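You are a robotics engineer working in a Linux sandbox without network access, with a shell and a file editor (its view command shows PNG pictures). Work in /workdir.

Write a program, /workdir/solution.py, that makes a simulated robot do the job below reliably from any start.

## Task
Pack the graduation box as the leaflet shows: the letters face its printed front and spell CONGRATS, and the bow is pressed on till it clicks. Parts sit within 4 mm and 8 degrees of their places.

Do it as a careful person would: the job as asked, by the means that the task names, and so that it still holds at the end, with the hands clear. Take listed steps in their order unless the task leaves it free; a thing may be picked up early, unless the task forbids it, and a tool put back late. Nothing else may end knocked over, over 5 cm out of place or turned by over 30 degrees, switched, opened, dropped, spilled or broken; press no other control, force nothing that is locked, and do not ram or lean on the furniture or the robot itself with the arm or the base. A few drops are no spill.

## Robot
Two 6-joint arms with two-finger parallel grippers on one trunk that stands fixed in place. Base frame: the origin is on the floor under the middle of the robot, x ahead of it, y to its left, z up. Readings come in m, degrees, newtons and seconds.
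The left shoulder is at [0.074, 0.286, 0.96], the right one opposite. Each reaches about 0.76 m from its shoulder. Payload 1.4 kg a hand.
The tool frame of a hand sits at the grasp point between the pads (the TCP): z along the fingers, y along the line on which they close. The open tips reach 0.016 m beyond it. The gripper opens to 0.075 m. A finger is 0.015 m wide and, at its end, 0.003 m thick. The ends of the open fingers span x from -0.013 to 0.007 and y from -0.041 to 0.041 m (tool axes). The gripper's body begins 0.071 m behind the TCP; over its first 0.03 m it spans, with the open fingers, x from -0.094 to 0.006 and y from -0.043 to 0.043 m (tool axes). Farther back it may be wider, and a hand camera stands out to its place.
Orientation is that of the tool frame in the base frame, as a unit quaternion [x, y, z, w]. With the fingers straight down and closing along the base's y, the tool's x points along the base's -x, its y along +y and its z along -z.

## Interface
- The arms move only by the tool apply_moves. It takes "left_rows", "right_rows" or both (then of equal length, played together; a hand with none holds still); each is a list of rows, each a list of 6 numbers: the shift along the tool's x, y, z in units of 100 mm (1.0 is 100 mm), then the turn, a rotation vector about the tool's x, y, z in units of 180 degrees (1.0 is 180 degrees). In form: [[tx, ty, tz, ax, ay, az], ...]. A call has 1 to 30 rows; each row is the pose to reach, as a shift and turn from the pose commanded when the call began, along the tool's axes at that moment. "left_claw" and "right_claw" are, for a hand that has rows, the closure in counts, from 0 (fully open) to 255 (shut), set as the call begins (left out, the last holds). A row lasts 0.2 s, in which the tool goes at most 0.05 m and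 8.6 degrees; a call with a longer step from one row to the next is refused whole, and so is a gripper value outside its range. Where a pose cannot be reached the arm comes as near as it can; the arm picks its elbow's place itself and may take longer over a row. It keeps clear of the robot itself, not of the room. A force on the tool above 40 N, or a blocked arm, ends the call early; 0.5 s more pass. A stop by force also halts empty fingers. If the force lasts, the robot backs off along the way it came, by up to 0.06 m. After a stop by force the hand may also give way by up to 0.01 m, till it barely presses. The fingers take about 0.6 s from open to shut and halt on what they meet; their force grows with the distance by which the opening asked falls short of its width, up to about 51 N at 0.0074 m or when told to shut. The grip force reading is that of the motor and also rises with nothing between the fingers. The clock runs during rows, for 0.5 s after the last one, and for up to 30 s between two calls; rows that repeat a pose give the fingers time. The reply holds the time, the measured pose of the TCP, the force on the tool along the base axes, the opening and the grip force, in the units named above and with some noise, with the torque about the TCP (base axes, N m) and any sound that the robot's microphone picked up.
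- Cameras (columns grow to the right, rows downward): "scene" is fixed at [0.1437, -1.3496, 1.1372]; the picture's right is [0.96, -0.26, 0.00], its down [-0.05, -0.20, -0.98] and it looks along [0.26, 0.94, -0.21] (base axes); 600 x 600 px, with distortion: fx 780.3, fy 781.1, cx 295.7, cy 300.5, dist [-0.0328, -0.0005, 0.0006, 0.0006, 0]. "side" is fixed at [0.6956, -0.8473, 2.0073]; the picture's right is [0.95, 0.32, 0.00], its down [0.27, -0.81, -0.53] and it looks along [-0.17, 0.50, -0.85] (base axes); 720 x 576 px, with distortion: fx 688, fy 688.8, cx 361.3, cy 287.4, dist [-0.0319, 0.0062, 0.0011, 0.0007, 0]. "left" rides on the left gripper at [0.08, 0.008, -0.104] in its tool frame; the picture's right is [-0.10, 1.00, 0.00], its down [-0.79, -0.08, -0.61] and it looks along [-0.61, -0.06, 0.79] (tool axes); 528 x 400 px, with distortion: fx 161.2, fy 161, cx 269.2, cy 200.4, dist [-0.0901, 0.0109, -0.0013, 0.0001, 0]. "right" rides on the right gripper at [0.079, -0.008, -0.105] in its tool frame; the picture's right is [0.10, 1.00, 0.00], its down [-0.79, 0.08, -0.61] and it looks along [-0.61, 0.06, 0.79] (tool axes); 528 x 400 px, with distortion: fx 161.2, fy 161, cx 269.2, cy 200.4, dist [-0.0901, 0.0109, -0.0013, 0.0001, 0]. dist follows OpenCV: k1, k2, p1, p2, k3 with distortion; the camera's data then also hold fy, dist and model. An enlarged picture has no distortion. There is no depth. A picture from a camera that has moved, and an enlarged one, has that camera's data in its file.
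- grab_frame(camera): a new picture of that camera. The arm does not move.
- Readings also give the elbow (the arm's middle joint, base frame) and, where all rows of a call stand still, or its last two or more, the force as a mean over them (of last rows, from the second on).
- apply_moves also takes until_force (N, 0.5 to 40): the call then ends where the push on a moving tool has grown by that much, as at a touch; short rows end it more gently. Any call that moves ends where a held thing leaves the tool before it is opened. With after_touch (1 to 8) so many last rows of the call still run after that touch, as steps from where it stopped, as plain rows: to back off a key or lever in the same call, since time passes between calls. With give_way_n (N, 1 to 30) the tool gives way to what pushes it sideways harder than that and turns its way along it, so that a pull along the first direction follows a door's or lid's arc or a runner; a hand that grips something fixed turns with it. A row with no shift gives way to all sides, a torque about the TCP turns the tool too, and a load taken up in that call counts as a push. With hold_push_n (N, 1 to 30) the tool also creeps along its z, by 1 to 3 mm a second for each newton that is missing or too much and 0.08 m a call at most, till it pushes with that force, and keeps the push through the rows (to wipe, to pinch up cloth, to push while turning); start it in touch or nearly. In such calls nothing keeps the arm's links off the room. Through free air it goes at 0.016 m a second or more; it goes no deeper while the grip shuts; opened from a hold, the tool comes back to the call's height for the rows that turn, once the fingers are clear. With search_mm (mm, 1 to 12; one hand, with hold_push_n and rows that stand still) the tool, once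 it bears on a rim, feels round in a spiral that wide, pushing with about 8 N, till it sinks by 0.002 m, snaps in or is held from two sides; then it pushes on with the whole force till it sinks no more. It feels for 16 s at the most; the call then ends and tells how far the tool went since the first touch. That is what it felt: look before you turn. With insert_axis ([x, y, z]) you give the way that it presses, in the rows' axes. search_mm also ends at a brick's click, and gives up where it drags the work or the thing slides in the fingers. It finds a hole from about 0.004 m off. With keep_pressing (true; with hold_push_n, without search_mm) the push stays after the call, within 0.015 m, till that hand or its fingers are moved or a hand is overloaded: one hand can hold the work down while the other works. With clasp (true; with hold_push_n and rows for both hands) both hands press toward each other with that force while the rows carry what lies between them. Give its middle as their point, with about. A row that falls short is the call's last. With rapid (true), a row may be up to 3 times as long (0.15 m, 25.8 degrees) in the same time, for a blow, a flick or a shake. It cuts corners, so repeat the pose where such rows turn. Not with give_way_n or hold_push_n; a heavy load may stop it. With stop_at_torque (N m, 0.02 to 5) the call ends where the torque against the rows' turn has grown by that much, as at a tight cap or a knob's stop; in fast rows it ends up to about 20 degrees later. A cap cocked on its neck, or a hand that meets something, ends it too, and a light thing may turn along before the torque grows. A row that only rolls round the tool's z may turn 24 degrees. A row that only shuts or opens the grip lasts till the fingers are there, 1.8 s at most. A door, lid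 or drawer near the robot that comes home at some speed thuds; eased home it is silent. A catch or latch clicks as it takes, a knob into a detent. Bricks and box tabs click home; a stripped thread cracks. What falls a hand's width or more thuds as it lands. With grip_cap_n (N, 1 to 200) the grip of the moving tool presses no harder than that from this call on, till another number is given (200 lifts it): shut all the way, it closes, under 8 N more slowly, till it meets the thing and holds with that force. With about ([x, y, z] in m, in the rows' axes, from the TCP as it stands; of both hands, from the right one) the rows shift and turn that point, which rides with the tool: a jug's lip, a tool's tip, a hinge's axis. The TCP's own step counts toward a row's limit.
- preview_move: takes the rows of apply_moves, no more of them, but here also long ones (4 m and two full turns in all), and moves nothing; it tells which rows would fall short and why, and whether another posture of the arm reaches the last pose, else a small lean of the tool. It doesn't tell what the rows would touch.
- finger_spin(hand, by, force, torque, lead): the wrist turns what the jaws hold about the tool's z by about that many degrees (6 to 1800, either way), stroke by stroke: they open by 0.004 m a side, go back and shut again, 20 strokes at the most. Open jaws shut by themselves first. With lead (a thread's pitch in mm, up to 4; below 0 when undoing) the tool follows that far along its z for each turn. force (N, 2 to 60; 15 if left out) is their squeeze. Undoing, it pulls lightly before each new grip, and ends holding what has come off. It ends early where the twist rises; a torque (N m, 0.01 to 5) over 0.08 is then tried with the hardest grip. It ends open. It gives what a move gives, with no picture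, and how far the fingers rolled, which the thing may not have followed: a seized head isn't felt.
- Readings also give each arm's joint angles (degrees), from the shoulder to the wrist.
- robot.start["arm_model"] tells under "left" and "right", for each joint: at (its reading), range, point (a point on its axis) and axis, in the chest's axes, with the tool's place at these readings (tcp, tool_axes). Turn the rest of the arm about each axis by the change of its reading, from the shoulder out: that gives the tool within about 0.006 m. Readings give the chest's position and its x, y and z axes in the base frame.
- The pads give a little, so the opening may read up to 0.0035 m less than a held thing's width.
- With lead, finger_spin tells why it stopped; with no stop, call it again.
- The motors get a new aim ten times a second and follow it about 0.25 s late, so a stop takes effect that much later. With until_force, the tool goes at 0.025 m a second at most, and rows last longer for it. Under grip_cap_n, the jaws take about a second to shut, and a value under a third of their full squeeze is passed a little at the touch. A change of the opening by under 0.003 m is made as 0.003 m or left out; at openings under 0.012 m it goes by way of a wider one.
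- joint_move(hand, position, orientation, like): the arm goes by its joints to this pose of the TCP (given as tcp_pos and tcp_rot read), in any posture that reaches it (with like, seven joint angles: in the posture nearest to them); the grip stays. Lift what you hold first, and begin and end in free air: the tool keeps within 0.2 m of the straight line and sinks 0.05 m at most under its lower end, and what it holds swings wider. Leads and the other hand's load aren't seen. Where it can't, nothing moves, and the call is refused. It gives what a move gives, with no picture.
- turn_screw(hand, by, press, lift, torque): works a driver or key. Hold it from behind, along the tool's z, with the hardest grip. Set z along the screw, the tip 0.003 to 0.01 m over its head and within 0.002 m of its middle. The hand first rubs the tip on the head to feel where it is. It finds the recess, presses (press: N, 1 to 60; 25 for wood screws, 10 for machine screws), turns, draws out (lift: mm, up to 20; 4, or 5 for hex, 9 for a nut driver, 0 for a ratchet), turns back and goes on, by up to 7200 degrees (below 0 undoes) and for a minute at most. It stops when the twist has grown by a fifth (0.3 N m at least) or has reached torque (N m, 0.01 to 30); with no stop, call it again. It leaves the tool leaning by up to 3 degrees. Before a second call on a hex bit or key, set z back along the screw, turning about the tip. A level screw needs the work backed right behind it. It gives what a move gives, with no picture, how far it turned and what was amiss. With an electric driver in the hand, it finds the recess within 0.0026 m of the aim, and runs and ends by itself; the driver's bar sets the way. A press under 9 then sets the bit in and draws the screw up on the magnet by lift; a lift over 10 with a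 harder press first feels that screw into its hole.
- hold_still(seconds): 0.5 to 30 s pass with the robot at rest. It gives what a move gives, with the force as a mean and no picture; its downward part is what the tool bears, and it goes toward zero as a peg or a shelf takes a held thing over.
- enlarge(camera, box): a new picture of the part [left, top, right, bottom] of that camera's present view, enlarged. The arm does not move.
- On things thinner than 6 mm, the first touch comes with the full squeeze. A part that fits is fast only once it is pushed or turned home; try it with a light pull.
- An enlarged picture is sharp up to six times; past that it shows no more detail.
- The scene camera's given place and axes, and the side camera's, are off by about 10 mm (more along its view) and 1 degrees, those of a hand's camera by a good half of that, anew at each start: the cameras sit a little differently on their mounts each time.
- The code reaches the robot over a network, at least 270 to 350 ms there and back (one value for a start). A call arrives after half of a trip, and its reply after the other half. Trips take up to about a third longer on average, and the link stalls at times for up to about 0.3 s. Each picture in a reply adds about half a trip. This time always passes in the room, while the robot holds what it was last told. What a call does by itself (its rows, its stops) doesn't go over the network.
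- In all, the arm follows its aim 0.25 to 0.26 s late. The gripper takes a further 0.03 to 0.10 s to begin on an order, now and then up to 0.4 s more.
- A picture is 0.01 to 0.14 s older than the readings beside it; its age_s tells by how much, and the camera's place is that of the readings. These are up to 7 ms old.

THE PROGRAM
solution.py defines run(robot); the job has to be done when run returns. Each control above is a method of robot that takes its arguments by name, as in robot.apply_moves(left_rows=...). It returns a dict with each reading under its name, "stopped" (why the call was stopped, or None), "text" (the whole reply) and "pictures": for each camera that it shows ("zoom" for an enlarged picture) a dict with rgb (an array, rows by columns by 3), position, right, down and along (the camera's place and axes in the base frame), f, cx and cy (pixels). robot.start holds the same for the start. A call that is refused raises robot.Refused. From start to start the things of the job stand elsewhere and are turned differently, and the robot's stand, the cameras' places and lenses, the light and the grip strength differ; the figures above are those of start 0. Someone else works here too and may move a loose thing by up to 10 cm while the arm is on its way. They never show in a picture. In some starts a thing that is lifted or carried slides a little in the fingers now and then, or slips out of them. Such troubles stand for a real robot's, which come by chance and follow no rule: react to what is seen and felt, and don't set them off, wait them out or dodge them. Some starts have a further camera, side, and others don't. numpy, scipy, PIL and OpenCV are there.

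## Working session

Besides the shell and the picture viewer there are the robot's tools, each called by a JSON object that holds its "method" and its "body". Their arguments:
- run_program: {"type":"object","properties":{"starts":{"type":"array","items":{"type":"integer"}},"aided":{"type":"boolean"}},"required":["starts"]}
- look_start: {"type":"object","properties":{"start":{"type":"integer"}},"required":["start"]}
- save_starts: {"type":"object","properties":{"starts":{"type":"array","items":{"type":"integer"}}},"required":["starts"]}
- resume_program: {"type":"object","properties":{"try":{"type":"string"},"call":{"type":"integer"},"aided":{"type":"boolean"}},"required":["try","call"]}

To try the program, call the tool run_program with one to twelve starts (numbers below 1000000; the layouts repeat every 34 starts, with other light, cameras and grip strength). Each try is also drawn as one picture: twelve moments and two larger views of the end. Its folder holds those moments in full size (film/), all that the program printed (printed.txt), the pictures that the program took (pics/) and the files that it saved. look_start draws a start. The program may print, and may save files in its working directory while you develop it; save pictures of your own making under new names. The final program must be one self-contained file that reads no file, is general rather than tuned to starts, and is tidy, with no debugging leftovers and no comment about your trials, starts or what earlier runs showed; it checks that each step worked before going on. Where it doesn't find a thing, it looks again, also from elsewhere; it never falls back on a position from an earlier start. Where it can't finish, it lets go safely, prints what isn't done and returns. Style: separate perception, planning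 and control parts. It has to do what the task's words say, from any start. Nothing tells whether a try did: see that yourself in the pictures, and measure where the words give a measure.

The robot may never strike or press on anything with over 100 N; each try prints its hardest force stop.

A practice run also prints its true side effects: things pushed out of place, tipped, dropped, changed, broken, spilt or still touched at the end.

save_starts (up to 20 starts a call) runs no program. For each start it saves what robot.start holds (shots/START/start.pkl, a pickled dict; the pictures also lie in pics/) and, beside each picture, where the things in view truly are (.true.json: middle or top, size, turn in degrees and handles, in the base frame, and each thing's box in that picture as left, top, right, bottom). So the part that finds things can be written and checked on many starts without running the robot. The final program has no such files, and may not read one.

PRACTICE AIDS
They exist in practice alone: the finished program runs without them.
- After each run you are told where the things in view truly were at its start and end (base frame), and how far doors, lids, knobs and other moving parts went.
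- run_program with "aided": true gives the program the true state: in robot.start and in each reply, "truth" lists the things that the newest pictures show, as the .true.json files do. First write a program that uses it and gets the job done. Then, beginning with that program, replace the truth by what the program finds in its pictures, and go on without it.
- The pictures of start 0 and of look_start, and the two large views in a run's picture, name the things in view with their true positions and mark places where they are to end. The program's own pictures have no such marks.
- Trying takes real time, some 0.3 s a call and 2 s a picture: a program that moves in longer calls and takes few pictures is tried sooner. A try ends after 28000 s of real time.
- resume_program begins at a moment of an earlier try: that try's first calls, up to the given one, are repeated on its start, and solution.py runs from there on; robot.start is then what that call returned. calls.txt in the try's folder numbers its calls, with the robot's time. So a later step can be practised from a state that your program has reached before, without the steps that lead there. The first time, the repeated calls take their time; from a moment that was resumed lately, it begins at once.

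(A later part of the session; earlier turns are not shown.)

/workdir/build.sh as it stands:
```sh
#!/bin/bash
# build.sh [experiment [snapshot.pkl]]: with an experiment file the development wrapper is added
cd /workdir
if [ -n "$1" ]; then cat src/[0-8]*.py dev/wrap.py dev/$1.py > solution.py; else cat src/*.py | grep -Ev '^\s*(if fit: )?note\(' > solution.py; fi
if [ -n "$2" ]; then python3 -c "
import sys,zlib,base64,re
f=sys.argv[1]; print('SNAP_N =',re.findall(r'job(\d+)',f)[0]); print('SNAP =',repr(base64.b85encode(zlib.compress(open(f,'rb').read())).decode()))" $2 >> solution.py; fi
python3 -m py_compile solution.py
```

```bash
cd /workdir && cat src/70_job.py src/90_run.py
```

```text
# ======================================================================================
# The job
# ======================================================================================

class Job:
    def __init__(self, robot):
        self.robot = robot
        self.scene = self.planner = self.active = self.destination = None
        self.views, self.box_views, self.cakes, self.hands, self.seats = [], [], [], {}, {}
        self.arms = {side: Arm(robot, side) for side in ("left", "right")}
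        self.eyes = {side: Eye(robot, arm) for side, arm in self.arms.items()}
        self.calibration = Calibration({side: arm.model for side, arm in self.arms.items()}, self.arms["left"].model.base[2] - 0.22)
        self.to_do = [("finding the box", self.calibrate), ("finding the parts", self.survey), ("the insert", self.line_box),
                      ("the cakes", self.fill_box), ("the letters", self.spell), ("the lid", self.cover), ("the bow", self.adorn)]

    def park(self, arm):
        arm.travel(radial_pose(arm.model, *PARKING), **arm.jaws(FULL_GAP))

    def calibrate(self):
        """Looks at the box from many sides with each hand, which tells how the arms and their cameras truly stand."""
        for arm in self.arms.values():
            self.park(arm)
        calibration = self.calibration
        for side, arm in self.arms.items():
            eye = self.eyes[side]
            for x, y in FIRST_LOOKS:
                arm.travel(overview_pose(arm.model, origin(calibration.box) + [x, y, 0]))
                if calibration.sight(side, eye.look()):
                    break
            else:
                raise Trouble("the box was not found")
            target, fingers = origin(calibration.box), []
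            for index, pose in enumerate(viewing_poses(arm.model, target, target[2], 11)):
                arm.travel(pose, **arm.jaws((FULL_GAP, 0.03, 0.05)[index % 3]))
                view = eye.look_at(carry(calibration.box, rectangle(0.18, 0.12, 0)))
                if calibration.sight(side, view):
                    self.box_views.append(view)
                if index % 2:
                    fingers.append(eye.look(Eye.FINGERS))
            calibration.sight_fingers(side, fingers)
            arm.anchor()
            self.look_about(side)

    def look_about(self, side, offset=(0, 0)):
        arm, box = self.arms[side], origin(self.calibration.box)
        for x, y in np.add(SURVEY[side], offset):
            spot = np.array([max(box[0] + x, NEAREST), y, box[2]])
            arm.travel(overview_pose(arm.model, spot), **arm.jaws(FULL_GAP))
            self.views.append(self.eyes[side].look_at(spot + circle(0.23, 0)))
        self.park(arm)

    def read_scene(self):
        for view in self.views + self.box_views:
            view.locate()
        box, scale = self.calibration.box, self.calibration.scale
        box = max((box, box @ turn(Z, np.pi)), key=lambda pose: np.median(Box(scale).print_seen(self.box_views, pose) or [0.04]))
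        return Scene(self.views, box, scale, self.robot.start["chest position"])

    def survey(self):
        """Finds all parts, looking again from other places as long as one is missing."""
        for offset in SECOND_LOOKS + [None]:
            try:
                self.scene = self.read_scene()
                break
            except Trouble:
                if offset is None:
                    raise
            for side in self.arms:
                self.look_about(side, offset)
        self.planner = Planner(self.scene, self.calibration.models)
        self.hands = {side: Hand(self.arms[side], self.eyes[side], self.planner) for side in self.arms}

    def hand(self, side):
        """That hand, once the other has made room."""
        if self.active not in (None, side):
            self.hands[self.active].park()
        self.active = side
        return self.hands[side]

    def seat(self, base, x, y, z, depth):
        unit = base.shape.unit
        return Seat(base, np.array([x, y, z]) * unit, depth * unit, self.scene.box, np.eye(4))

    def persist(self, step, *arguments):
        """Repeats a step till it says that it is done, looking again for whatever it has lost."""
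        troubles = []
        for thing in self.scene.things:
            thing.false_alarms = 0
        for _ in range(14):
            try:
                while troubles:
                    self.mend(troubles.pop())
                self.unload()
                if step(*arguments):
                    return
            except (Lost, Stopped) as trouble:
                troubles.append(trouble)
        raise Trouble("a step kept failing")

    def mend(self, trouble):
        if isinstance(trouble, Stopped):
            self.hands[self.active].recover()
            return
        thing, free = trouble.thing, [side for side, hand in self.hands.items() if not hand.load]
        note("lost", thing, None, None)
        hand = self.hand(min(free, key=lambda side: length(self.arms[side].model.base - thing.middle)))
        landmark, before = self.scene.landmark(thing), thing.pose
        hand.search(landmark)
        has_stayed = landmark is not thing and apart(thing.pose, before) < 8 * MM
        if has_stayed and thing.shape.patch and not (thing in self.scene.cakes and hand.sees(thing)):
            thing.base = None
            hand.search(thing)
            if thing in self.seats and self.seats[thing].holds(thing):
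                thing.base = self.seats[thing].base
        thing.false_alarms += isinstance(trouble, Unseen) and apart(thing.pose, before) < 8 * MM

    def transfer(self, thing, move):
        if not np.isfinite(move.cost):
            raise Trouble(f"the {thing.name} is out of reach")
        hand, self.destination = self.hand(move.side), move.seat
        note("move", thing, move, None)
        hand.take(thing, move.grasp)
        hand.rise()
        self.unload()

    def unload(self):
        """Puts what is held into its seat or, failing that, anywhere from where it can be taken anew."""
        for side, hand in self.hands.items():
            if hand.load and not self.hand(side).put(self.destination):
                if not any(hand.put(seat) for seat in self.planner.refuges(side, hand.load, hand.hold)):
                    hand.put_back()

    def bring(self, thing, seat):
        """One move towards having the thing in its seat. Returns whether it is there."""
        if seat.holds(thing):
            return True
        move = self.planner.next_move(thing, seat)
        if move.cost > AWKWARD and not self.scene.lid.base and not self.draw_box():
            return False
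        if move.cost > AWKWARD and thing is self.scene.insert:
            side, path, end = self.planner.tow(thing, seat)
            self.hand(side).tow(thing, path, end)
        else:
            self.transfer(thing, move)
        note("result", thing, seat, None)
        return seat.holds(thing)

    def draw_box(self):
        """One move towards having the box where it is best packed. Returns whether it is there."""
        box = self.scene.box
        for goal in self.planner.packing_places()[:12]:
            obstacles = self.planner.in_the_way(box, goal)
            if not all(np.isfinite(self.planner.taking(thing, thing.pose)).any() for thing in obstacles):
                continue
            for thing in obstacles:
                self.transfer(thing, self.planner.clearing(thing, goal))
            move = self.planner.drag(box, goal)
            note("move", box, move, None)
            if np.isfinite(move.cost):
                self.hand(move.side).drag(box, move.grasp, inverse(box.pose) @ goal)
                return False
        return True

    def place(self, thing, seat):
        self.persist(self.bring, thing, seat)
        self.seats[thing], thing.base = seat, seat.base

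    def crooked_letters(self):
        """Looks over the filled box. Returns the picks that stand badly, each with its place."""
        box, hand, crooked = self.scene.box, self.hands[self.active], []
        hand.look_over(origin(box.pose), 0.28)
        hand.locate(box, 14 * MM)
        for (x, y), cake, pick in zip(SLOTS, self.cakes, self.scene.picks):
            view = hand.look_at(cake, pick)
            hand.locate(cake, 6 * MM, view, rise=0.1 * MM)
            hand.locate(pick, 5 * MM, view, rise=0.1 * MM)
            place = self.seat(box, x, y, Box.FLOOR + Cake.HOLE_FLOOR, 0).pose
            middle = origin(cake.pose) + (origin(pick.pose) - origin(cake.pose)) * Pick.HALF_WAY
            note("stand", pick, place, middle)
            if length((middle - origin(place))[:2]) > 3 * MM or abs(wrap(heading(pick.pose) - heading(place), np.pi)) > 4 * DEG:
                crooked.append((pick, place))
        return crooked

    def straighten_letters(self):
        for thing, seat in self.seats.items():
            if thing.base is not seat.base:
                self.place(thing, seat)
        for _ in range(2):
            crooked = self.crooked_letters()
            for pick, place in crooked:
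                goal = alike(upright(*origin(place)[:2], pick.pose[2, 3], heading(place)), pick.pose)
                move = self.planner.drag(pick, goal)
                note("move", pick, move, None)
                if np.isfinite(move.cost):
                    self.hand(move.side).drag(pick, move.grasp, inverse(pick.pose) @ goal)
            if not crooked:
                break
        return True

    @property
    def clicked(self):
        return any(arm.clicked for arm in self.arms.values())

    def fasten(self, bow, seat):
        """One move towards having the bow clicked home. Returns whether it is."""
        if self.bring(bow, seat) and not self.clicked:
            side, target = self.planner.pressing(bow)
            self.hand(side).press(bow, target)
        return self.clicked

    def line_box(self):
        box = self.scene.box
        self.persist(self.draw_box)
        self.place(self.scene.insert, self.seat(box, 0, 0, Box.FLOOR, 20))
        box.shape.fill()

    def fill_box(self):
        while len(self.cakes) < len(SLOTS):
            slot = len(self.cakes)
            seat = self.seat(self.scene.box, *SLOTS[slot], Box.FLOOR, 13)
            choice = [cake for cake in self.scene.cakes if cake.name.startswith(FLAVOURS[slot]) and cake not in self.cakes]
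            cake = min(choice, key=lambda cake: 0 if seat.holds(cake) else self.planner.transfer(cake, seat).cost)
            self.place(cake, seat)
            self.cakes.append(cake)

    def spell(self):
        self.persist(self.draw_box)
        seats = {pick: self.seat(cake, 0, 0, Cake.HOLE_FLOOR, Cake.HOLE_DEPTH) for pick, cake in zip(self.scene.picks, self.cakes)}
        for row in (self.scene.picks[:4], self.scene.picks[4:]):
            # The hardest first, while other cakes are still free to hand it over in.
            for pick in sorted(row, key=lambda pick: -self.planner.transfer(pick, seats[pick]).cost):
                self.place(pick, seats[pick])
        self.persist(self.straighten_letters)

    def cover(self):
        self.scene.box.shape.veil()
        self.place(self.scene.lid, self.seat(self.scene.box, 0, 0, Box.LEDGE, 20))

    def adorn(self):
        self.persist(self.fasten, self.scene.bow, self.seat(self.scene.lid, 0, 0, Lid.TOP + 2, 14))

    def pack(self):
        while self.to_do:
            self.to_do[0][1]()
            self.to_do.pop(0)

    def stand_clear(self):
        """Puts down whatever is still held and takes the hands away."""
        for side, hand in self.hands.items():
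            if hand.load:
                self.hand(side).put_back()
        if self.active:
            self.hands[self.active].park()


def run(robot):
    job = Job(robot)
    for part in (job.pack, job.stand_clear):
        try:
            part()
        except (Trouble, robot.Refused) as trouble:
            print(f"Stopped, because {trouble}.")
    print("Not done: " + ", ".join(name for name, _ in job.to_do) + "." if job.to_do else "The box is packed.")
```

```bash
cd /workdir && cp -r src src_bak_073 && ./build.sh && cp solution.py keep/final_073.py && ./build.sh x7 && ls runs | sed 's/.*start//' | sort -n | uniq | tr '\n' ' '
```

```text
0 1 2 3 4 5 6 7 8 9 10 11 12 13 14 15 16 17 18 19 35 37 39 41 42 43 45 46 47 48 51 52 53 73 76 86 
```

{"method": "run_program", "body": {"starts": [34,36,38,40,44,49,50,75,80,85,87,120], "aided": true}}

```text
start 34: the program ran to its end; ended at 1757 s after 886 calls; force stops 0; side effects: none; picture: runs/073_start34/film.png
truly, at the start (base frame, m): graduation gift box middle [0.523, -0.017, 0.749], turned -85.0 degrees; card insert middle [0.718, -0.397, 0.754], turned 85.0 degrees; chocolate bite cake middle [0.323, 0.253, 0.757], turned 151.0 degrees; lemon bite cake middle [0.353, 0.413, 0.757], turned -170.0 degrees; red velvet bite cake middle [0.346, 0.071, 0.757], turned 27.0 degrees; lemon bite cake middle [0.671, 0.026, 0.757], turned -50.0 degrees; lemon bite cake middle [0.667, 0.211, 0.757], turned -75.0 degrees; red velvet bite cake middle [0.466, 0.184, 0.757], turned 36.0 degrees; lemon bite cake middle [0.391, -0.103, 0.757], turned 171.0 degrees; chocolate bite cake middle [0.386, 0.16, 0.757], turned 86.0 degrees; red letter pick middle [0.439, -0.376, 0.768], turned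 -81.0 degrees; orange letter pick middle [0.5, -0.418, 0.768], turned -81.0 degrees; yellow letter pick middle [0.423, -0.274, 0.768], turned -81.0 degrees; green letter pick middle [0.484, -0.316, 0.768], turned -81.0 degrees; teal letter pick middle [0.447, -0.427, 0.768], turned -81.0 degrees; blue letter pick middle [0.475, -0.266, 0.768], turned -81.0 degrees
truly, at the end (base frame, m): graduation gift box middle [0.487, -0.016, 0.749], turned -62.0 degrees; card insert middle [0.487, -0.017, 0.758], turned 118.0 degrees; chocolate bite cake middle [0.474, 0.079, 0.761], turned 126.0 degrees; lemon bite cake middle [0.56, -0.084, 0.761], turned 127.0 degrees; red velvet bite cake middle [0.531, -0.028, 0.761], turned 36.0 degrees; lemon bite cake middle [0.473, -0.061, 0.761], turned -100.0 degrees; lemon bite cake middle [0.414, 0.049, 0.761], turned -84.0 degrees; red velvet bite cake middle [0.443, -0.006, 0.761], turned 51.0 degrees; lemon bite cake middle [0.503, 0.025, 0.761], turned -144.0 degrees; chocolate bite cake middle [0.502, -0.114, 0.761], turned 50.0 degrees; red letter pick middle [0.474, 0.08, 0.787], turned -61.0 degrees; orange letter pick middle [0.504, 0.025, 0.787], turned -62.0 degrees; yellow letter pick middle [0.531, -0.029, 0.787], turned -61.0 degrees; green letter pick middle [0.561, -0.083, 0.787], turned -61.0 degrees; teal letter pick middle [0.414, 0.049, 0.787], turned -62.0 degrees; blue letter pick middle [0.442, -0.006, 0.787], turned -61.0 degrees
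[141] lost insert; [881] snap']; DONE

start 36: the program ran to its end; ended at 1720 s after 921 calls; force stops 0; side effects: none; picture: runs/073_start36/film.png
truly, at the start (base frame, m): graduation gift box middle [0.634, -0.003, 0.75], turned 73.0 degrees; card insert middle [0.733, -0.425, 0.754], turned 22.0 degrees; chocolate bite cake middle [0.527, 0.239, 0.757], turned 108.0 degrees; lemon bite cake middle [0.444, 0.358, 0.757], turned 125.0 degrees; red velvet bite cake middle [0.41, 0.181, 0.757], turned -19.0 degrees; lemon bite cake middle [0.44, 0.253, 0.757], turned 87.0 degrees; lemon bite cake middle [0.596, 0.327, 0.757], turned 127.0 degrees; red velvet bite cake middle [0.602, 0.469, 0.757], turned 39.0 degrees; lemon bite cake middle [0.479, 0.073, 0.757], turned -180.0 degrees; chocolate bite cake middle [0.468, 0.435, 0.757], turned 133.0 degrees; red letter pick middle [0.429, -0.283, 0.768], turned -96.0 degrees; orange letter pick middle [0.474, -0.338, 0.768], turned -96.0 degrees; yellow letter pick middle [0.44, -0.186, 0.768], turned -96.0 degrees; green letter pick middle [0.485, -0.241, 0.768], turned -96.0 degrees; teal letter pick middle [0.423, -0.332, 0.768], turned -96.0 degrees; blue letter pick middle [0.49, -0.192, 0.768], turned -96.0 degrees
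truly, at the end (base frame, m): graduation gift box middle [0.476, -0.002, 0.75], turned 98.0 degrees; card insert middle [0.476, -0.002, 0.758], turned 97.0 degrees; chocolate bite cake middle [0.495, 0.088, 0.761], turned 75.0 degrees; lemon bite cake middle [0.433, 0.08, 0.761], turned 73.0 degrees; red velvet bite cake middle [0.441, 0.022, 0.761], turned -62.0 degrees; lemon bite cake middle [0.504, 0.031, 0.761], turned 109.0 degrees; lemon bite cake middle [0.518, -0.085, 0.761], turned 75.0 degrees; red velvet bite cake middle [0.513, -0.025, 0.761], turned -22.0 degrees; lemon bite cake middle [0.447, -0.035, 0.761], turned -164.0 degrees; chocolate bite cake middle [0.454, -0.092, 0.761], turned 76.0 degrees; red letter pick middle [0.453, -0.092, 0.786], turned -82.0 degrees; orange letter pick middle [0.447, -0.035, 0.786], turned -83.0 degrees; yellow letter pick middle [0.441, 0.022, 0.786], turned -82.0 degrees; green letter pick middle [0.433, 0.081, 0.786], turned -82.0 degrees; teal letter pick middle [0.519, -0.085, 0.786], turned -82.0 degrees; blue letter pick middle [0.512, -0.025, 0.786], turned -82.0 degrees
[838] the held thing left th; [838] lost lid; [916] snap']; DONE

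start 38: the simulator could not run this start; take another

start 40: the program ran to its end; ended at 1921 s after 1040 calls; force stops 0; side effects: none; picture: runs/073_start40/film.png
truly, at the start (base frame, m): graduation gift box middle [0.589, -0.055, 0.751], turned -111.0 degrees; card insert middle [0.619, -0.407, 0.756], turned 10.0 degrees; chocolate bite cake middle [0.595, 0.168, 0.758], turned -70.0 degrees; lemon bite cake middle [0.505, 0.316, 0.758], turned -97.0 degrees; red velvet bite cake middle [0.432, 0.402, 0.758], turned 172.0 degrees; lemon bite cake middle [0.407, 0.097, 0.758], turned 121.0 degrees; lemon bite cake middle [0.515, 0.196, 0.758], turned 86.0 degrees; red velvet bite cake middle [0.441, 0.512, 0.758], turned 126.0 degrees; lemon bite cake middle [0.417, -0.106, 0.758], turned 69.0 degrees; chocolate bite cake middle [0.421, 0.298, 0.758], turned 58.0 degrees; red letter pick middle [0.346, -0.34, 0.77], turned -91.0 degrees; orange letter pick middle [0.395, -0.389, 0.77], turned -91.0 degrees; yellow letter pick middle [0.347, -0.243, 0.77], turned -91.0 degrees; green letter pick middle [0.396, -0.292, 0.77], turned -91.0 degrees; teal letter pick middle [0.345, -0.388, 0.77], turned -91.0 degrees; blue letter pick middle [0.397, -0.244, 0.77], turned -91.0 degrees
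truly, at the end (base frame, m): graduation gift box middle [0.457, -0.053, 0.751], turned -87.0 degrees; card insert middle [0.457, -0.053, 0.76], turned 93.0 degrees; chocolate bite cake middle [0.43, -0.139, 0.762], turned -110.0 degrees; lemon bite cake middle [0.421, 0.031, 0.762], turned -152.0 degrees; red velvet bite cake middle [0.489, -0.081, 0.762], turned 101.0 degrees; lemon bite cake middle [0.492, -0.139, 0.762], turned 101.0 degrees; lemon bite cake middle [0.427, -0.082, 0.762], turned 115.0 degrees; red velvet bite cake middle [0.424, -0.024, 0.762], turned 68.0 degrees; lemon bite cake middle [0.486, -0.024, 0.762], turned 72.0 degrees; chocolate bite cake middle [0.484, 0.035, 0.762], turned 25.0 degrees; red letter pick middle [0.484, 0.034, 0.787], turned -87.0 degrees; orange letter pick middle [0.486, -0.024, 0.787], turned -87.0 degrees; yellow letter pick middle [0.489, -0.08, 0.787], turned -87.0 degrees; green letter pick middle [0.492, -0.138, 0.787], turned -87.0 degrees; teal letter pick middle [0.422, 0.031, 0.787], turned -87.0 degrees; blue letter pick middle [0.424, -0.025, 0.787], turned -87.0 degrees
[954] lost lid; [974] lost lid; [1035] snap']; DONE

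start 44: the simulator could not run this start; take another

start 49: the program ran to its end; ended at 1853 s after 1001 calls; force stops 0; side effects: none; picture: runs/073_start49/film.png
truly, at the start (base frame, m): graduation gift box middle [0.586, 0.038, 0.746], turned -88.0 degrees; card insert middle [0.778, -0.282, 0.751], turned -6.0 degrees; chocolate bite cake middle [0.388, 0.257, 0.753], turned -68.0 degrees; lemon bite cake middle [0.447, 0.129, 0.753], turned -11.0 degrees; red velvet bite cake middle [0.365, 0.447, 0.753], turned -167.0 degrees; lemon bite cake middle [0.469, 0.244, 0.753], turned -55.0 degrees; lemon bite cake middle [0.397, 0.351, 0.753], turned -156.0 degrees; red velvet bite cake middle [0.471, 0.402, 0.753], turned 146.0 degrees; lemon bite cake middle [0.718, 0.11, 0.753], turned 128.0 degrees; chocolate bite cake middle [0.422, 0.035, 0.753], turned -172.0 degrees; red letter pick middle [0.475, -0.329, 0.765], turned -103.0 degrees; orange letter pick middle [0.514, -0.388, 0.765], turned -103.0 degrees; yellow letter pick middle [0.497, -0.233, 0.765], turned -103.0 degrees; green letter pick middle [0.536, -0.293, 0.765], turned -103.0 degrees; teal letter pick middle [0.464, -0.377, 0.765], turned -103.0 degrees; blue letter pick middle [0.547, -0.245, 0.765], turned -103.0 degrees
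truly, at the end (base frame, m): graduation gift box middle [0.492, -0.052, 0.746], turned -75.0 degrees; card insert middle [0.492, -0.052, 0.754], turned 105.0 degrees; chocolate bite cake middle [0.485, -0.144, 0.757], turned -110.0 degrees; lemon bite cake middle [0.515, -0.015, 0.757], turned 23.0 degrees; red velvet bite cake middle [0.531, -0.071, 0.757], turned 114.0 degrees; lemon bite cake middle [0.439, 0.024, 0.757], turned -97.0 degrees; lemon bite cake middle [0.547, -0.129, 0.757], turned 157.0 degrees; red velvet bite cake middle [0.454, -0.032, 0.757], turned 90.0 degrees; lemon bite cake middle [0.469, -0.087, 0.757], turned 175.0 degrees; chocolate bite cake middle [0.5, 0.041, 0.757], turned 173.0 degrees; red letter pick middle [0.5, 0.039, 0.783], turned -75.0 degrees; orange letter pick middle [0.515, -0.014, 0.782], turned -75.0 degrees; yellow letter pick middle [0.53, -0.071, 0.782], turned -75.0 degrees; green letter pick middle [0.546, -0.131, 0.783], turned -75.0 degrees; teal letter pick middle [0.439, 0.024, 0.782], turned -75.0 degrees; blue letter pick middle [0.453, -0.032, 0.782], turned -75.0 degrees
[914] lost lid; [996] snap']; DONE

start 50: the program ran to its end; ended at 1793 s after 942 calls; force stops 0; side effects: none; picture: runs/073_start50/film.png
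truly, at the start (base frame, m): graduation gift box middle [0.583, 0.023, 0.749], turned -82.0 degrees; card insert middle [0.646, -0.3, 0.754], turned 57.0 degrees; chocolate bite cake middle [0.336, 0.098, 0.756], turned 31.0 degrees; lemon bite cake middle [0.325, 0.535, 0.756], turned 176.0 degrees; red velvet bite cake middle [0.415, 0.178, 0.756], turned -74.0 degrees; lemon bite cake middle [0.426, 0.362, 0.756], turned 47.0 degrees; lemon bite cake middle [0.433, 0.255, 0.756], turned 42.0 degrees; red velvet bite cake middle [0.336, 0.418, 0.756], turned -47.0 degrees; lemon bite cake middle [0.434, 0.091, 0.756], turned 10.0 degrees; chocolate bite cake middle [0.353, 0.287, 0.756], turned 38.0 degrees; red letter pick middle [0.407, -0.314, 0.768], turned -76.0 degrees; orange letter pick middle [0.47, -0.35, 0.768], turned -76.0 degrees; yellow letter pick middle [0.382, -0.216, 0.768], turned -76.0 degrees; green letter pick middle [0.445, -0.252, 0.768], turned -76.0 degrees; teal letter pick middle [0.42, -0.363, 0.768], turned -76.0 degrees; blue letter pick middle [0.433, -0.203, 0.768], turned -76.0 degrees
truly, at the end (base frame, m): graduation gift box middle [0.432, -0.009, 0.749], turned -83.0 degrees; card insert middle [0.432, -0.009, 0.758], turned 97.0 degrees; chocolate bite cake middle [0.41, -0.102, 0.76], turned 29.0 degrees; lemon bite cake middle [0.389, 0.076, 0.76], turned 78.0 degrees; red velvet bite cake middle [0.396, 0.017, 0.76], turned -108.0 degrees; lemon bite cake middle [0.475, -0.095, 0.76], turned -27.0 degrees; lemon bite cake middle [0.403, -0.042, 0.76], turned -31.0 degrees; red velvet bite cake middle [0.468, -0.034, 0.76], turned -105.0 degrees; lemon bite cake middle [0.461, 0.025, 0.76], turned 29.0 degrees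; chocolate bite cake middle [0.456, 0.084, 0.76], turned -26.0 degrees; red letter pick middle [0.454, 0.085, 0.786], turned -83.0 degrees; orange letter pick middle [0.461, 0.025, 0.786], turned -83.0 degrees; yellow letter pick middle [0.468, -0.034, 0.786], turned -83.0 degrees; green letter pick middle [0.474, -0.096, 0.786], turned -83.0 degrees; teal letter pick middle [0.39, 0.076, 0.786], turned -83.0 degrees; blue letter pick middle [0.396, 0.017, 0.786], turned -83.0 degrees
[937] snap']; DONE

start 75: the simulator could not run this start; take another

start 80: the program ran to its end; ended at 1602 s after 820 calls; force stops 0; side effects: none; picture: runs/073_start80/film.png
truly, at the start (base frame, m): graduation gift box middle [0.423, -0.09, 0.752], turned -93.0 degrees; card insert middle [0.598, -0.406, 0.757], turned -8.0 degrees; chocolate bite cake middle [0.313, 0.147, 0.76], turned -104.0 degrees; lemon bite cake middle [0.283, 0.466, 0.76], turned 104.0 degrees; red velvet bite cake middle [0.226, -0.186, 0.76], turned 102.0 degrees; lemon bite cake middle [0.288, 0.065, 0.76], turned 174.0 degrees; lemon bite cake middle [0.242, 0.283, 0.76], turned 19.0 degrees; red velvet bite cake middle [0.276, 0.354, 0.76], turned -10.0 degrees; lemon bite cake middle [0.559, -0.056, 0.76], turned 84.0 degrees; chocolate bite cake middle [0.386, 0.393, 0.76], turned 8.0 degrees; red letter pick middle [0.266, -0.42, 0.772], turned -118.0 degrees; orange letter pick middle [0.289, -0.491, 0.772], turned -118.0 degrees; yellow letter pick middle [0.314, -0.329, 0.772], turned -118.0 degrees; green letter pick middle [0.338, -0.4, 0.772], turned -118.0 degrees; teal letter pick middle [0.242, -0.466, 0.772], turned -118.0 degrees; blue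 letter pick middle [0.362, -0.354, 0.772], turned -118.0 degrees
truly, at the end (base frame, m): graduation gift box middle [0.423, -0.09, 0.752], turned -93.0 degrees; card insert middle [0.422, -0.089, 0.761], turned 87.0 degrees; chocolate bite cake middle [0.462, 0.001, 0.764], turned -116.0 degrees; lemon bite cake middle [0.394, 0.004, 0.764], turned 19.0 degrees; red velvet bite cake middle [0.454, -0.123, 0.764], turned 64.0 degrees; lemon bite cake middle [0.457, -0.061, 0.764], turned 141.0 degrees; lemon bite cake middle [0.388, -0.117, 0.764], turned 93.0 degrees; red velvet bite cake middle [0.389, -0.057, 0.764], turned -116.0 degrees; lemon bite cake middle [0.451, -0.183, 0.764], turned 110.0 degrees; chocolate bite cake middle [0.382, -0.178, 0.764], turned -72.0 degrees; red letter pick middle [0.46, 0.001, 0.791], turned -93.0 degrees; orange letter pick middle [0.458, -0.061, 0.791], turned -94.0 degrees; yellow letter pick middle [0.452, -0.123, 0.791], turned -93.0 degrees; green letter pick middle [0.452, -0.183, 0.791], turned -93.0 degrees; teal letter pick middle [0.395, 0.005, 0.791], turned -93.0 degrees; blue letter pick middle [0.389, -0.056, 0.791], turned -93.0 degrees
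[158] lost lemon cake; [815] snap']; DONE

start 85: the program ran to its end; ended at 1735 s after 922 calls; force stops 0; side effects: none; picture: runs/073_start85/film.png
truly, at the start (base frame, m): graduation gift box middle [0.606, 0.0, 0.745], turned -78.0 degrees; card insert middle [0.67, -0.336, 0.75], turned -82.0 degrees; chocolate bite cake middle [0.421, 0.213, 0.752], turned -79.0 degrees; lemon bite cake middle [0.413, 0.357, 0.752], turned -120.0 degrees; red velvet bite cake middle [0.529, 0.298, 0.752], turned 166.0 degrees; lemon bite cake middle [0.734, 0.064, 0.752], turned 4.0 degrees; lemon bite cake middle [0.395, 0.456, 0.752], turned -94.0 degrees; red velvet bite cake middle [0.499, 0.179, 0.752], turned -145.0 degrees; lemon bite cake middle [0.41, 0.142, 0.752], turned -155.0 degrees; chocolate bite cake middle [0.485, 0.514, 0.752], turned 112.0 degrees; red letter pick middle [0.495, -0.308, 0.764], turned -67.0 degrees; orange letter pick middle [0.561, -0.333, 0.764], turned -67.0 degrees; yellow letter pick middle [0.457, -0.218, 0.764], turned -67.0 degrees; green letter pick middle [0.523, -0.243, 0.764], turned -67.0 degrees; teal letter pick middle [0.514, -0.353, 0.764], turned -67.0 degrees; blue letter pick middle [0.503, -0.198, 0.764], turned -67.0 degrees
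truly, at the end (base frame, m): graduation gift box middle [0.498, -0.021, 0.745], turned -80.0 degrees; card insert middle [0.497, -0.022, 0.754], turned -80.0 degrees; chocolate bite cake middle [0.512, 0.071, 0.756], turned -101.0 degrees; lemon bite cake middle [0.451, 0.059, 0.756], turned -146.0 degrees; red velvet bite cake middle [0.534, -0.044, 0.756], turned 122.0 degrees; lemon bite cake middle [0.471, -0.057, 0.756], turned 19.0 degrees; lemon bite cake middle [0.544, -0.102, 0.756], turned -161.0 degrees; red velvet bite cake middle [0.46, 0.001, 0.756], turned -149.0 degrees; lemon bite cake middle [0.523, 0.013, 0.756], turned -102.0 degrees; chocolate bite cake middle [0.48, -0.113, 0.756], turned 32.0 degrees; red letter pick middle [0.514, 0.07, 0.782], turned -79.0 degrees; orange letter pick middle [0.523, 0.014, 0.782], turned -80.0 degrees; yellow letter pick middle [0.534, -0.044, 0.782], turned -79.0 degrees; green letter pick middle [0.543, -0.102, 0.782], turned -80.0 degrees; teal letter pick middle [0.451, 0.059, 0.782], turned -81.0 degrees; blue letter pick middle [0.461, 0.002, 0.782], turned -79.0 degrees
[149] lost box; [878] lost lid; [917] snap']; DONE

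start 87: the program ran to its end; ended at 1980 s after 1082 calls; force stops 0; side effects: none; picture: runs/073_start87/film.png
truly, at the start (base frame, m): graduation gift box middle [0.607, 0.054, 0.746], turned -88.0 degrees; card insert middle [0.655, -0.239, 0.751], turned -86.0 degrees; chocolate bite cake middle [0.496, 0.406, 0.754], turned -90.0 degrees; lemon bite cake middle [0.42, 0.144, 0.754], turned 78.0 degrees; red velvet bite cake middle [0.42, 0.258, 0.754], turned 133.0 degrees; lemon bite cake middle [0.447, 0.562, 0.754], turned -12.0 degrees; lemon bite cake middle [0.432, 0.337, 0.754], turned -15.0 degrees; red velvet bite cake middle [0.442, 0.469, 0.754], turned -12.0 degrees; lemon bite cake middle [0.522, 0.249, 0.754], turned -14.0 degrees; chocolate bite cake middle [0.597, 0.249, 0.754], turned 3.0 degrees; red letter pick middle [0.479, -0.254, 0.766], turned -84.0 degrees; orange letter pick middle [0.537, -0.299, 0.766], turned -84.0 degrees; yellow letter pick middle [0.469, -0.154, 0.766], turned -84.0 degrees; green letter pick middle [0.526, -0.199, 0.766], turned -84.0 degrees; teal letter pick middle [0.484, -0.305, 0.766], turned -84.0 degrees; blue letter pick middle [0.521, -0.148, 0.766], turned -84.0 degrees
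truly, at the end (base frame, m): graduation gift box middle [0.492, 0.06, 0.746], turned -88.0 degrees; card insert middle [0.491, 0.061, 0.755], turned -88.0 degrees; chocolate bite cake middle [0.52, 0.152, 0.758], turned -155.0 degrees; lemon bite cake middle [0.528, -0.027, 0.758], turned 22.0 degrees; red velvet bite cake middle [0.458, 0.089, 0.758], turned 119.0 degrees; lemon bite cake middle [0.46, 0.028, 0.758], turned -64.0 degrees; lemon bite cake middle [0.523, 0.092, 0.758], turned -20.0 degrees; red velvet bite cake middle [0.525, 0.032, 0.758], turned -64.0 degrees; lemon bite cake middle [0.455, 0.15, 0.758], turned -50.0 degrees; chocolate bite cake middle [0.462, -0.03, 0.758], turned -20.0 degrees; red letter pick middle [0.519, 0.15, 0.784], turned -89.0 degrees; orange letter pick middle [0.523, 0.092, 0.784], turned -88.0 degrees; yellow letter pick middle [0.524, 0.032, 0.784], turned -88.0 degrees; green letter pick middle [0.53, -0.029, 0.784], turned -89.0 degrees; teal letter pick middle [0.455, 0.15, 0.784], turned -87.0 degrees; blue letter pick middle [0.458, 0.088, 0.784], turned -88.0 degrees
[171] the held thing left th; [172] lost insert; [302] lost lemon cake; [1077] snap']; DONE

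start 120: the program ran to its end; ended at 1745 s after 907 calls; force stops 0; side effects: none; picture: runs/073_start120/film.png
truly, at the start (base frame, m): graduation gift box middle [0.517, -0.081, 0.746], turned 107.0 degrees; card insert middle [0.599, -0.416, 0.751], turned -119.0 degrees; chocolate bite cake middle [0.328, 0.026, 0.754], turned 110.0 degrees; lemon bite cake middle [0.206, 0.325, 0.754], turned 26.0 degrees; red velvet bite cake middle [0.297, 0.13, 0.754], turned -116.0 degrees; lemon bite cake middle [0.301, 0.322, 0.754], turned 17.0 degrees; lemon bite cake middle [0.245, 0.026, 0.754], turned -156.0 degrees; red velvet bite cake middle [0.431, 0.488, 0.754], turned -79.0 degrees; lemon bite cake middle [0.305, 0.218, 0.754], turned 92.0 degrees; chocolate bite cake middle [0.222, 0.205, 0.754], turned -78.0 degrees; red letter pick middle [0.324, -0.378, 0.765], turned -88.0 degrees; orange letter pick middle [0.378, -0.426, 0.765], turned -88.0 degrees; yellow letter pick middle [0.32, -0.279, 0.765], turned -88.0 degrees; green letter pick middle [0.374, -0.326, 0.765], turned -88.0 degrees; teal letter pick middle [0.326, -0.428, 0.765], turned -88.0 degrees; blue letter pick middle [0.372, -0.276, 0.765], turned -88.0 degrees
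truly, at the end (base frame, m): graduation gift box middle [0.519, -0.082, 0.746], turned 108.0 degrees; card insert middle [0.519, -0.081, 0.755], turned -72.0 degrees; chocolate bite cake middle [0.514, -0.176, 0.758], turned 71.0 degrees; lemon bite cake middle [0.541, -0.043, 0.758], turned -50.0 degrees; red velvet bite cake middle [0.558, -0.1, 0.758], turned 175.0 degrees; lemon bite cake middle [0.577, -0.156, 0.758], turned 36.0 degrees; lemon bite cake middle [0.497, -0.12, 0.758], turned 130.0 degrees; red velvet bite cake middle [0.478, -0.063, 0.758], turned -139.0 degrees; lemon bite cake middle [0.461, -0.005, 0.758], turned 82.0 degrees; chocolate bite cake middle [0.524, 0.015, 0.758], turned -172.0 degrees; red letter pick middle [0.514, -0.176, 0.783], turned -73.0 degrees; orange letter pick middle [0.497, -0.118, 0.783], turned -73.0 degrees; yellow letter pick middle [0.478, -0.062, 0.783], turned -73.0 degrees; green letter pick middle [0.462, -0.006, 0.783], turned -75.0 degrees; teal letter pick middle [0.577, -0.157, 0.783], turned -73.0 degrees; blue letter pick middle [0.558, -0.1, 0.783], turned -72.0 degrees
[902] snap']; DONE
```

```bash
cd /workdir && ls runs | tail -14 && ls -la runs/073_start38 runs/073_start44 runs/073_start75 2>&1 | head -40; cd dev && python3 chk.py 073; free -m; df -h /workdir | tail -1
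```

```text
072_start73
072_start76
073_start120
073_start34
073_start36
073_start38
073_start40
073_start44
073_start49
073_start50
073_start75
073_start80
073_start85
073_start87
runs/073_start38:
total 3324
drwxr-xr-x   4 agent agent   4096 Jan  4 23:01 .
drwxr-xr-x 171 agent agent   4096 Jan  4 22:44 ..
drwxr-xr-x   2 agent agent  24576 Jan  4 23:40 .link
-rw-r--r--   1 agent agent 313766 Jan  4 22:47 job114.pkl
-rw-r--r--   1 agent agent 314609 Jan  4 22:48 job150.pkl
-rw-r--r--   1 agent agent 315445 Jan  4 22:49 job181.pkl
-rw-r--r--   1 agent agent 315733 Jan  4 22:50 job221.pkl
-rw-r--r--   1 agent agent 316021 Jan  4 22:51 job252.pkl
-rw-r--r--   1 agent agent 316307 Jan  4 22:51 job283.pkl
-rw-r--r--   1 agent agent 317104 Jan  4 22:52 job316.pkl
-rw-r--r--   1 agent agent 317391 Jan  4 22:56 job365.pkl
-rw-r--r--   1 agent agent 317385 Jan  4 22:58 job399.pkl
-rw-r--r--   1 agent agent 317676 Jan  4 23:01 job430.pkl
-rw-r--r--   1 agent agent  18687 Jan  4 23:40 out.txt
drwxr-xr-x   2 agent agent  12288 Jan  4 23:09 pics
-rw-r--r--   1 agent agent      0 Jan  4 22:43 printed.txt
-rw-r--r--   1 agent agent 139767 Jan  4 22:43 solution.py

runs/073_start44:
total 2632
drwxr-xr-x   4 agent agent   4096 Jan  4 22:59 .
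drwxr-xr-x 171 agent agent   4096 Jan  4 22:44 ..
drwxr-xr-x   2 agent agent  20480 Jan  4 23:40 .link
-rw-r--r--   1 agent agent 306958 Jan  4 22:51 job199.pkl
-rw-r--r--   1 agent agent 307749 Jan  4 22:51 job233.pkl
-rw-r--r--   1 agent agent 308043 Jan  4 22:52 job264.pkl
-rw-r--r--   1 agent agent 308327 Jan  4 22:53 job295.pkl
-rw-r--r--   1 agent agent 308608 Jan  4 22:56 job326.pkl
-rw-r--r--   1 agent agent 308893 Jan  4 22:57 job357.pkl
-rw-r--r--   1 agent agent 309178 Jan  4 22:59 job393.pkl
-rw-r--r--   1 agent agent 304925 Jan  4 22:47 job88.pkl
-rw-r--r--   1 agent agent  18450 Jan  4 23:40 out.txt
drwxr-xr-x   2 agent agent  12288 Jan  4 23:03 pics
-rw-r--r--   1 agent agent     26 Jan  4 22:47 printed.txt
-rw-r--r--   1 agent agent 139767 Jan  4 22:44 solution.py

runs/073_start75:
total 2344
start34 calls 886 moves 23 fails [] True s 0.996 ins 1.0/0 cake 2.5/0 pick 2.6/1
start36 calls 921 moves 25 fails ['151', '826'] True s 0.950 ins 0.1/1 cake 2.9/0 pick 3.7/1
               total        used        free      shared  buff/cache   available
Mem:            3984         398        2487          13        1357        3586
Swap:              0           0           0
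/dev/vda        252G   14G   68G  17% /Traceback (most recent call last):
  File "/workdir/dev/chk.py", line 22, in <module>
    L=undump(d+'/log.pkl')['log']; T={}
      ~~~~~~^^^^^^^^^^^^^^
  File "<string>", line 2694, in undump
FileNotFoundError: [Errno 2] No such file or directory: '/workdir/runs/073_start38/log.pkl'
```

```bash
cd /workdir && for s in 38 44 75; do echo == $s; ls -la --time-style=full-iso runs/073_start$s | tail -8; tail -n 6 runs/073_start$s/out.txt | cut -c1-250; cat runs/073_start$s/printed.txt; done; cat dev/chk.py
```

```text
== 38
-rw-r--r--   1 agent agent 317104 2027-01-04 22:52:41.518158261 +0000 job316.pkl
-rw-r--r--   1 agent agent 317391 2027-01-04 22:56:13.142167187 +0000 job365.pkl
-rw-r--r--   1 agent agent 317385 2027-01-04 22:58:00.922171733 +0000 job399.pkl
-rw-r--r--   1 agent agent 317676 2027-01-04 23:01:21.154180179 +0000 job430.pkl
-rw-r--r--   1 agent agent  18687 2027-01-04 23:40:19.574278810 +0000 out.txt
drwxr-xr-x   2 agent agent  12288 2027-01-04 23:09:35.906201047 +0000 pics
-rw-r--r--   1 agent agent      0 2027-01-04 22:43:17.944868173 +0000 printed.txt
-rw-r--r--   1 agent agent 139767 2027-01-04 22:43:17.482097942 +0000 solution.py
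[434] locate  chocolate  sup 0.90 n 200 d  -1.9   1.0   0.1 |   0.2  -0.1  -0.1 | truth  -0.8   0.5   1.0 yaw -22.1
[436] locate  chocolate  sup 0.76 n 270 d  -1.2   0.1  -0.8 |  -0.2   0.9   0.1 | truth  -1.7   0.7   0.2 yaw -22.0
[438] down    chocolate  err  -1.1   0.2  -0.5 |   0.1  -0.1  -0.0 gap 59.8 grip 0.1 F   0.1   0.1   1.1 J3 129
[440] locate  chocolate  sup 0.73 n 275 d  -1.9  -1.0   0.7 |  -0.4   0.8   0.6 | truth  -3.6  -0.2   0.8 yaw -21.4
[445] gripped chocolate  err   1.2   0.8  -1.1 |  -0.0  -0.1  -0.1 gap 41.6 grip 0.4 F  -0.3  -0.3   0.9 J3 129
[451] hold    chocolate  sup 0.72 n 185 d   1.3  -1.5  -0.0 |  -0.5  -0.6  -0.7 | truth  -0.6  -0.9   1.5 yaw 22.0
== 44
-rw-r--r--   1 agent agent 308608 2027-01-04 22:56:16.590489893 +0000 job326.pkl
-rw-r--r--   1 agent agent 308893 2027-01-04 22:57:32.662020104 +0000 job357.pkl
-rw-r--r--   1 agent agent 309178 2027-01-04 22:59:13.671439342 +0000 job393.pkl
-rw-r--r--   1 agent agent 304925 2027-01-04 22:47:33.790145282 +0000 job88.pkl
-rw-r--r--   1 agent agent  18450 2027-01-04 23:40:16.046278661 +0000 out.txt
drwxr-xr-x   2 agent agent  12288 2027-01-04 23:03:20.510185213 +0000 pics
-rw-r--r--   1 agent agent     26 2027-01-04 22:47:58.441479350 +0000 printed.txt
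-rw-r--r--   1 agent agent 139767 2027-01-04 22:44:16.135849535 +0000 solution.py
[423] hold    lemon cake sup 0.75 n 213 d   1.8  -0.4  -1.2 |  -0.3  -0.5  -0.2 | truth  -3.5   0.3   5.9 yaw -22.1
[424] locate  box        sup 1.00 n 174 d  -0.5  -0.5  -0.4 |   0.1  -0.0   0.1 | truth  -4.3   0.2   5.4 yaw 90.0
[424] miss    lemon cake max 1.4 z  -0.9  -0.9
[425] seated  lemon cake err  -0.5   0.7  -0.7 |  -0.1   0.3   0.3 gap 41.5 grip 0.5 F   0.3   0.1   1.6 J3 93
[427] hold    lemon cake sup 0.71 n 133 d  -0.2  -0.2  -1.6 |   0.4   3.5  -0.6 | truth  -4.6   0.0   3.6 yaw 21.8
[427] miss    lemon cake max 1.9 z  -0.8  -0.8
[93] lost chocolate cake; == 75
-rw-r--r--   1 agent agent 308251 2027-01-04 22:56:00.390725957 +0000 job374.pkl
-rw-r--r--   1 agent agent 308542 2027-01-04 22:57:29.178170394 +0000 job410.pkl
-rw-r--r--   1 agent agent 308825 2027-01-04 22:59:09.506174626 +0000 job448.pkl
-rw-r--r--   1 agent agent 304863 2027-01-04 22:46:02.886141448 +0000 job88.pkl
-rw-r--r--   1 agent agent  19928 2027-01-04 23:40:19.734278816 +0000 out.txt
drwxr-xr-x   2 agent agent  12288 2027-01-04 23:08:08.946910360 +0000 pics
-rw-r--r--   1 agent agent     26 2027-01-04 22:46:27.855462098 +0000 printed.txt
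-rw-r--r--   1 agent agent 139767 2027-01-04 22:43:17.845596312 +0000 solution.py
[481] hold    red velvet sup 0.79 n 203 d   1.6   1.0  -0.1 |   0.4   0.1  -1.2 | truth   0.5   1.2  -1.0 yaw -22.4
[482] locate  box        sup 0.98 n 127 d  -0.0  -0.0   0.1 |   0.1   0.0   0.1 | truth   0.7   0.6  -1.6 yaw 89.9
[482] miss    red velvet max 1.2 z  -1.6  -1.6
[483] seated  red velvet err  -2.4   1.5  -1.3 |  -0.3   0.2   0.2 gap 40.9 grip 0.2 F  -1.3  -0.8   2.1 J3 78
[485] hold    red velvet sup 0.68 n  87 d   0.9   1.2   0.6 |  -1.3   4.6  -1.1 | truth   0.6   1.8  -3.0 yaw -21.5
[485] miss    red velvet max 3.5 z  -0.8  -0.8
[93] lost chocolate cake; # chk.py run : end state of all its starts from the truth, and a digest
from off import *
import re
def judge(T):
    P=lambda t: upright(*t['centre'],t['yaw']*DEG)
    B=[t for t in T if 'box' in t['name']][0]; s=max(B['size'])/.278; z0=B['foot_top_z'][0]; I=inverse(upright(*B['centre'][:2],z0,B['yaw']*DEG)); out=[]; bad=[]
    cols='red orange yellow green teal blue'.split(); w={}
    for t in T:
        p=carry(I,t['centre'])/MM; n=t['name']; y=abs(wrap((t['yaw']-B['yaw'])*DEG,np.pi))/DEG
        if 'insert' in n: k,g='ins',[0,0,21*s]
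        elif 'cake' in n:
            i=np.argmin(length(np.array(SLOTS)*s-p[:2])); k,g,y='cake',np.r_[SLOTS[i],23.7]*s,0
            if not n.startswith(FLAVOURS[i]): bad.append('flavour')
        elif 'pick' in n: k,g='pick',np.r_[SLOTS[cols.index(n.split()[0])],50.7]*s
        else: continue
        e=length(p-g); w.setdefault(k,[]).append((e,y,t.get('tilt',0)))
        if e>4 or y>8 or t.get('tilt',0)>5: bad.append('%s %.1f/%d/%d'%(n[:6],e,y,t.get('tilt',0)))
    return 's %.3f '%s+' '.join('%s %.1f/%d'%(k,*np.max(v,0)[:2]) for k,v in w.items())+(' BAD '+','.join(bad[:3]) if bad else '')
if __name__=='__main__':
  for n in sys.argv[1:]:
    for d in sorted(glob.glob('/workdir/runs/%03d_*'%int(n)),key=lambda d:int(d.split('start')[1])):
        L=undump(d+'/log.pkl')['log']; T={}
        full=[e[3]['truth'] for e in L if len(e[3].get('truth',[]))>=16]
        o=open(d+'/out.txt').read() if os.path.exists(d+'/out.txt') else ''
        print(d.split('_')[-1],'calls',len(L),'moves',o.count('\n=='),'fails',re.findall(r'\[(\d+)\] result.*False',o),'snap' in o,judge(full[-1]) if full else '')
```

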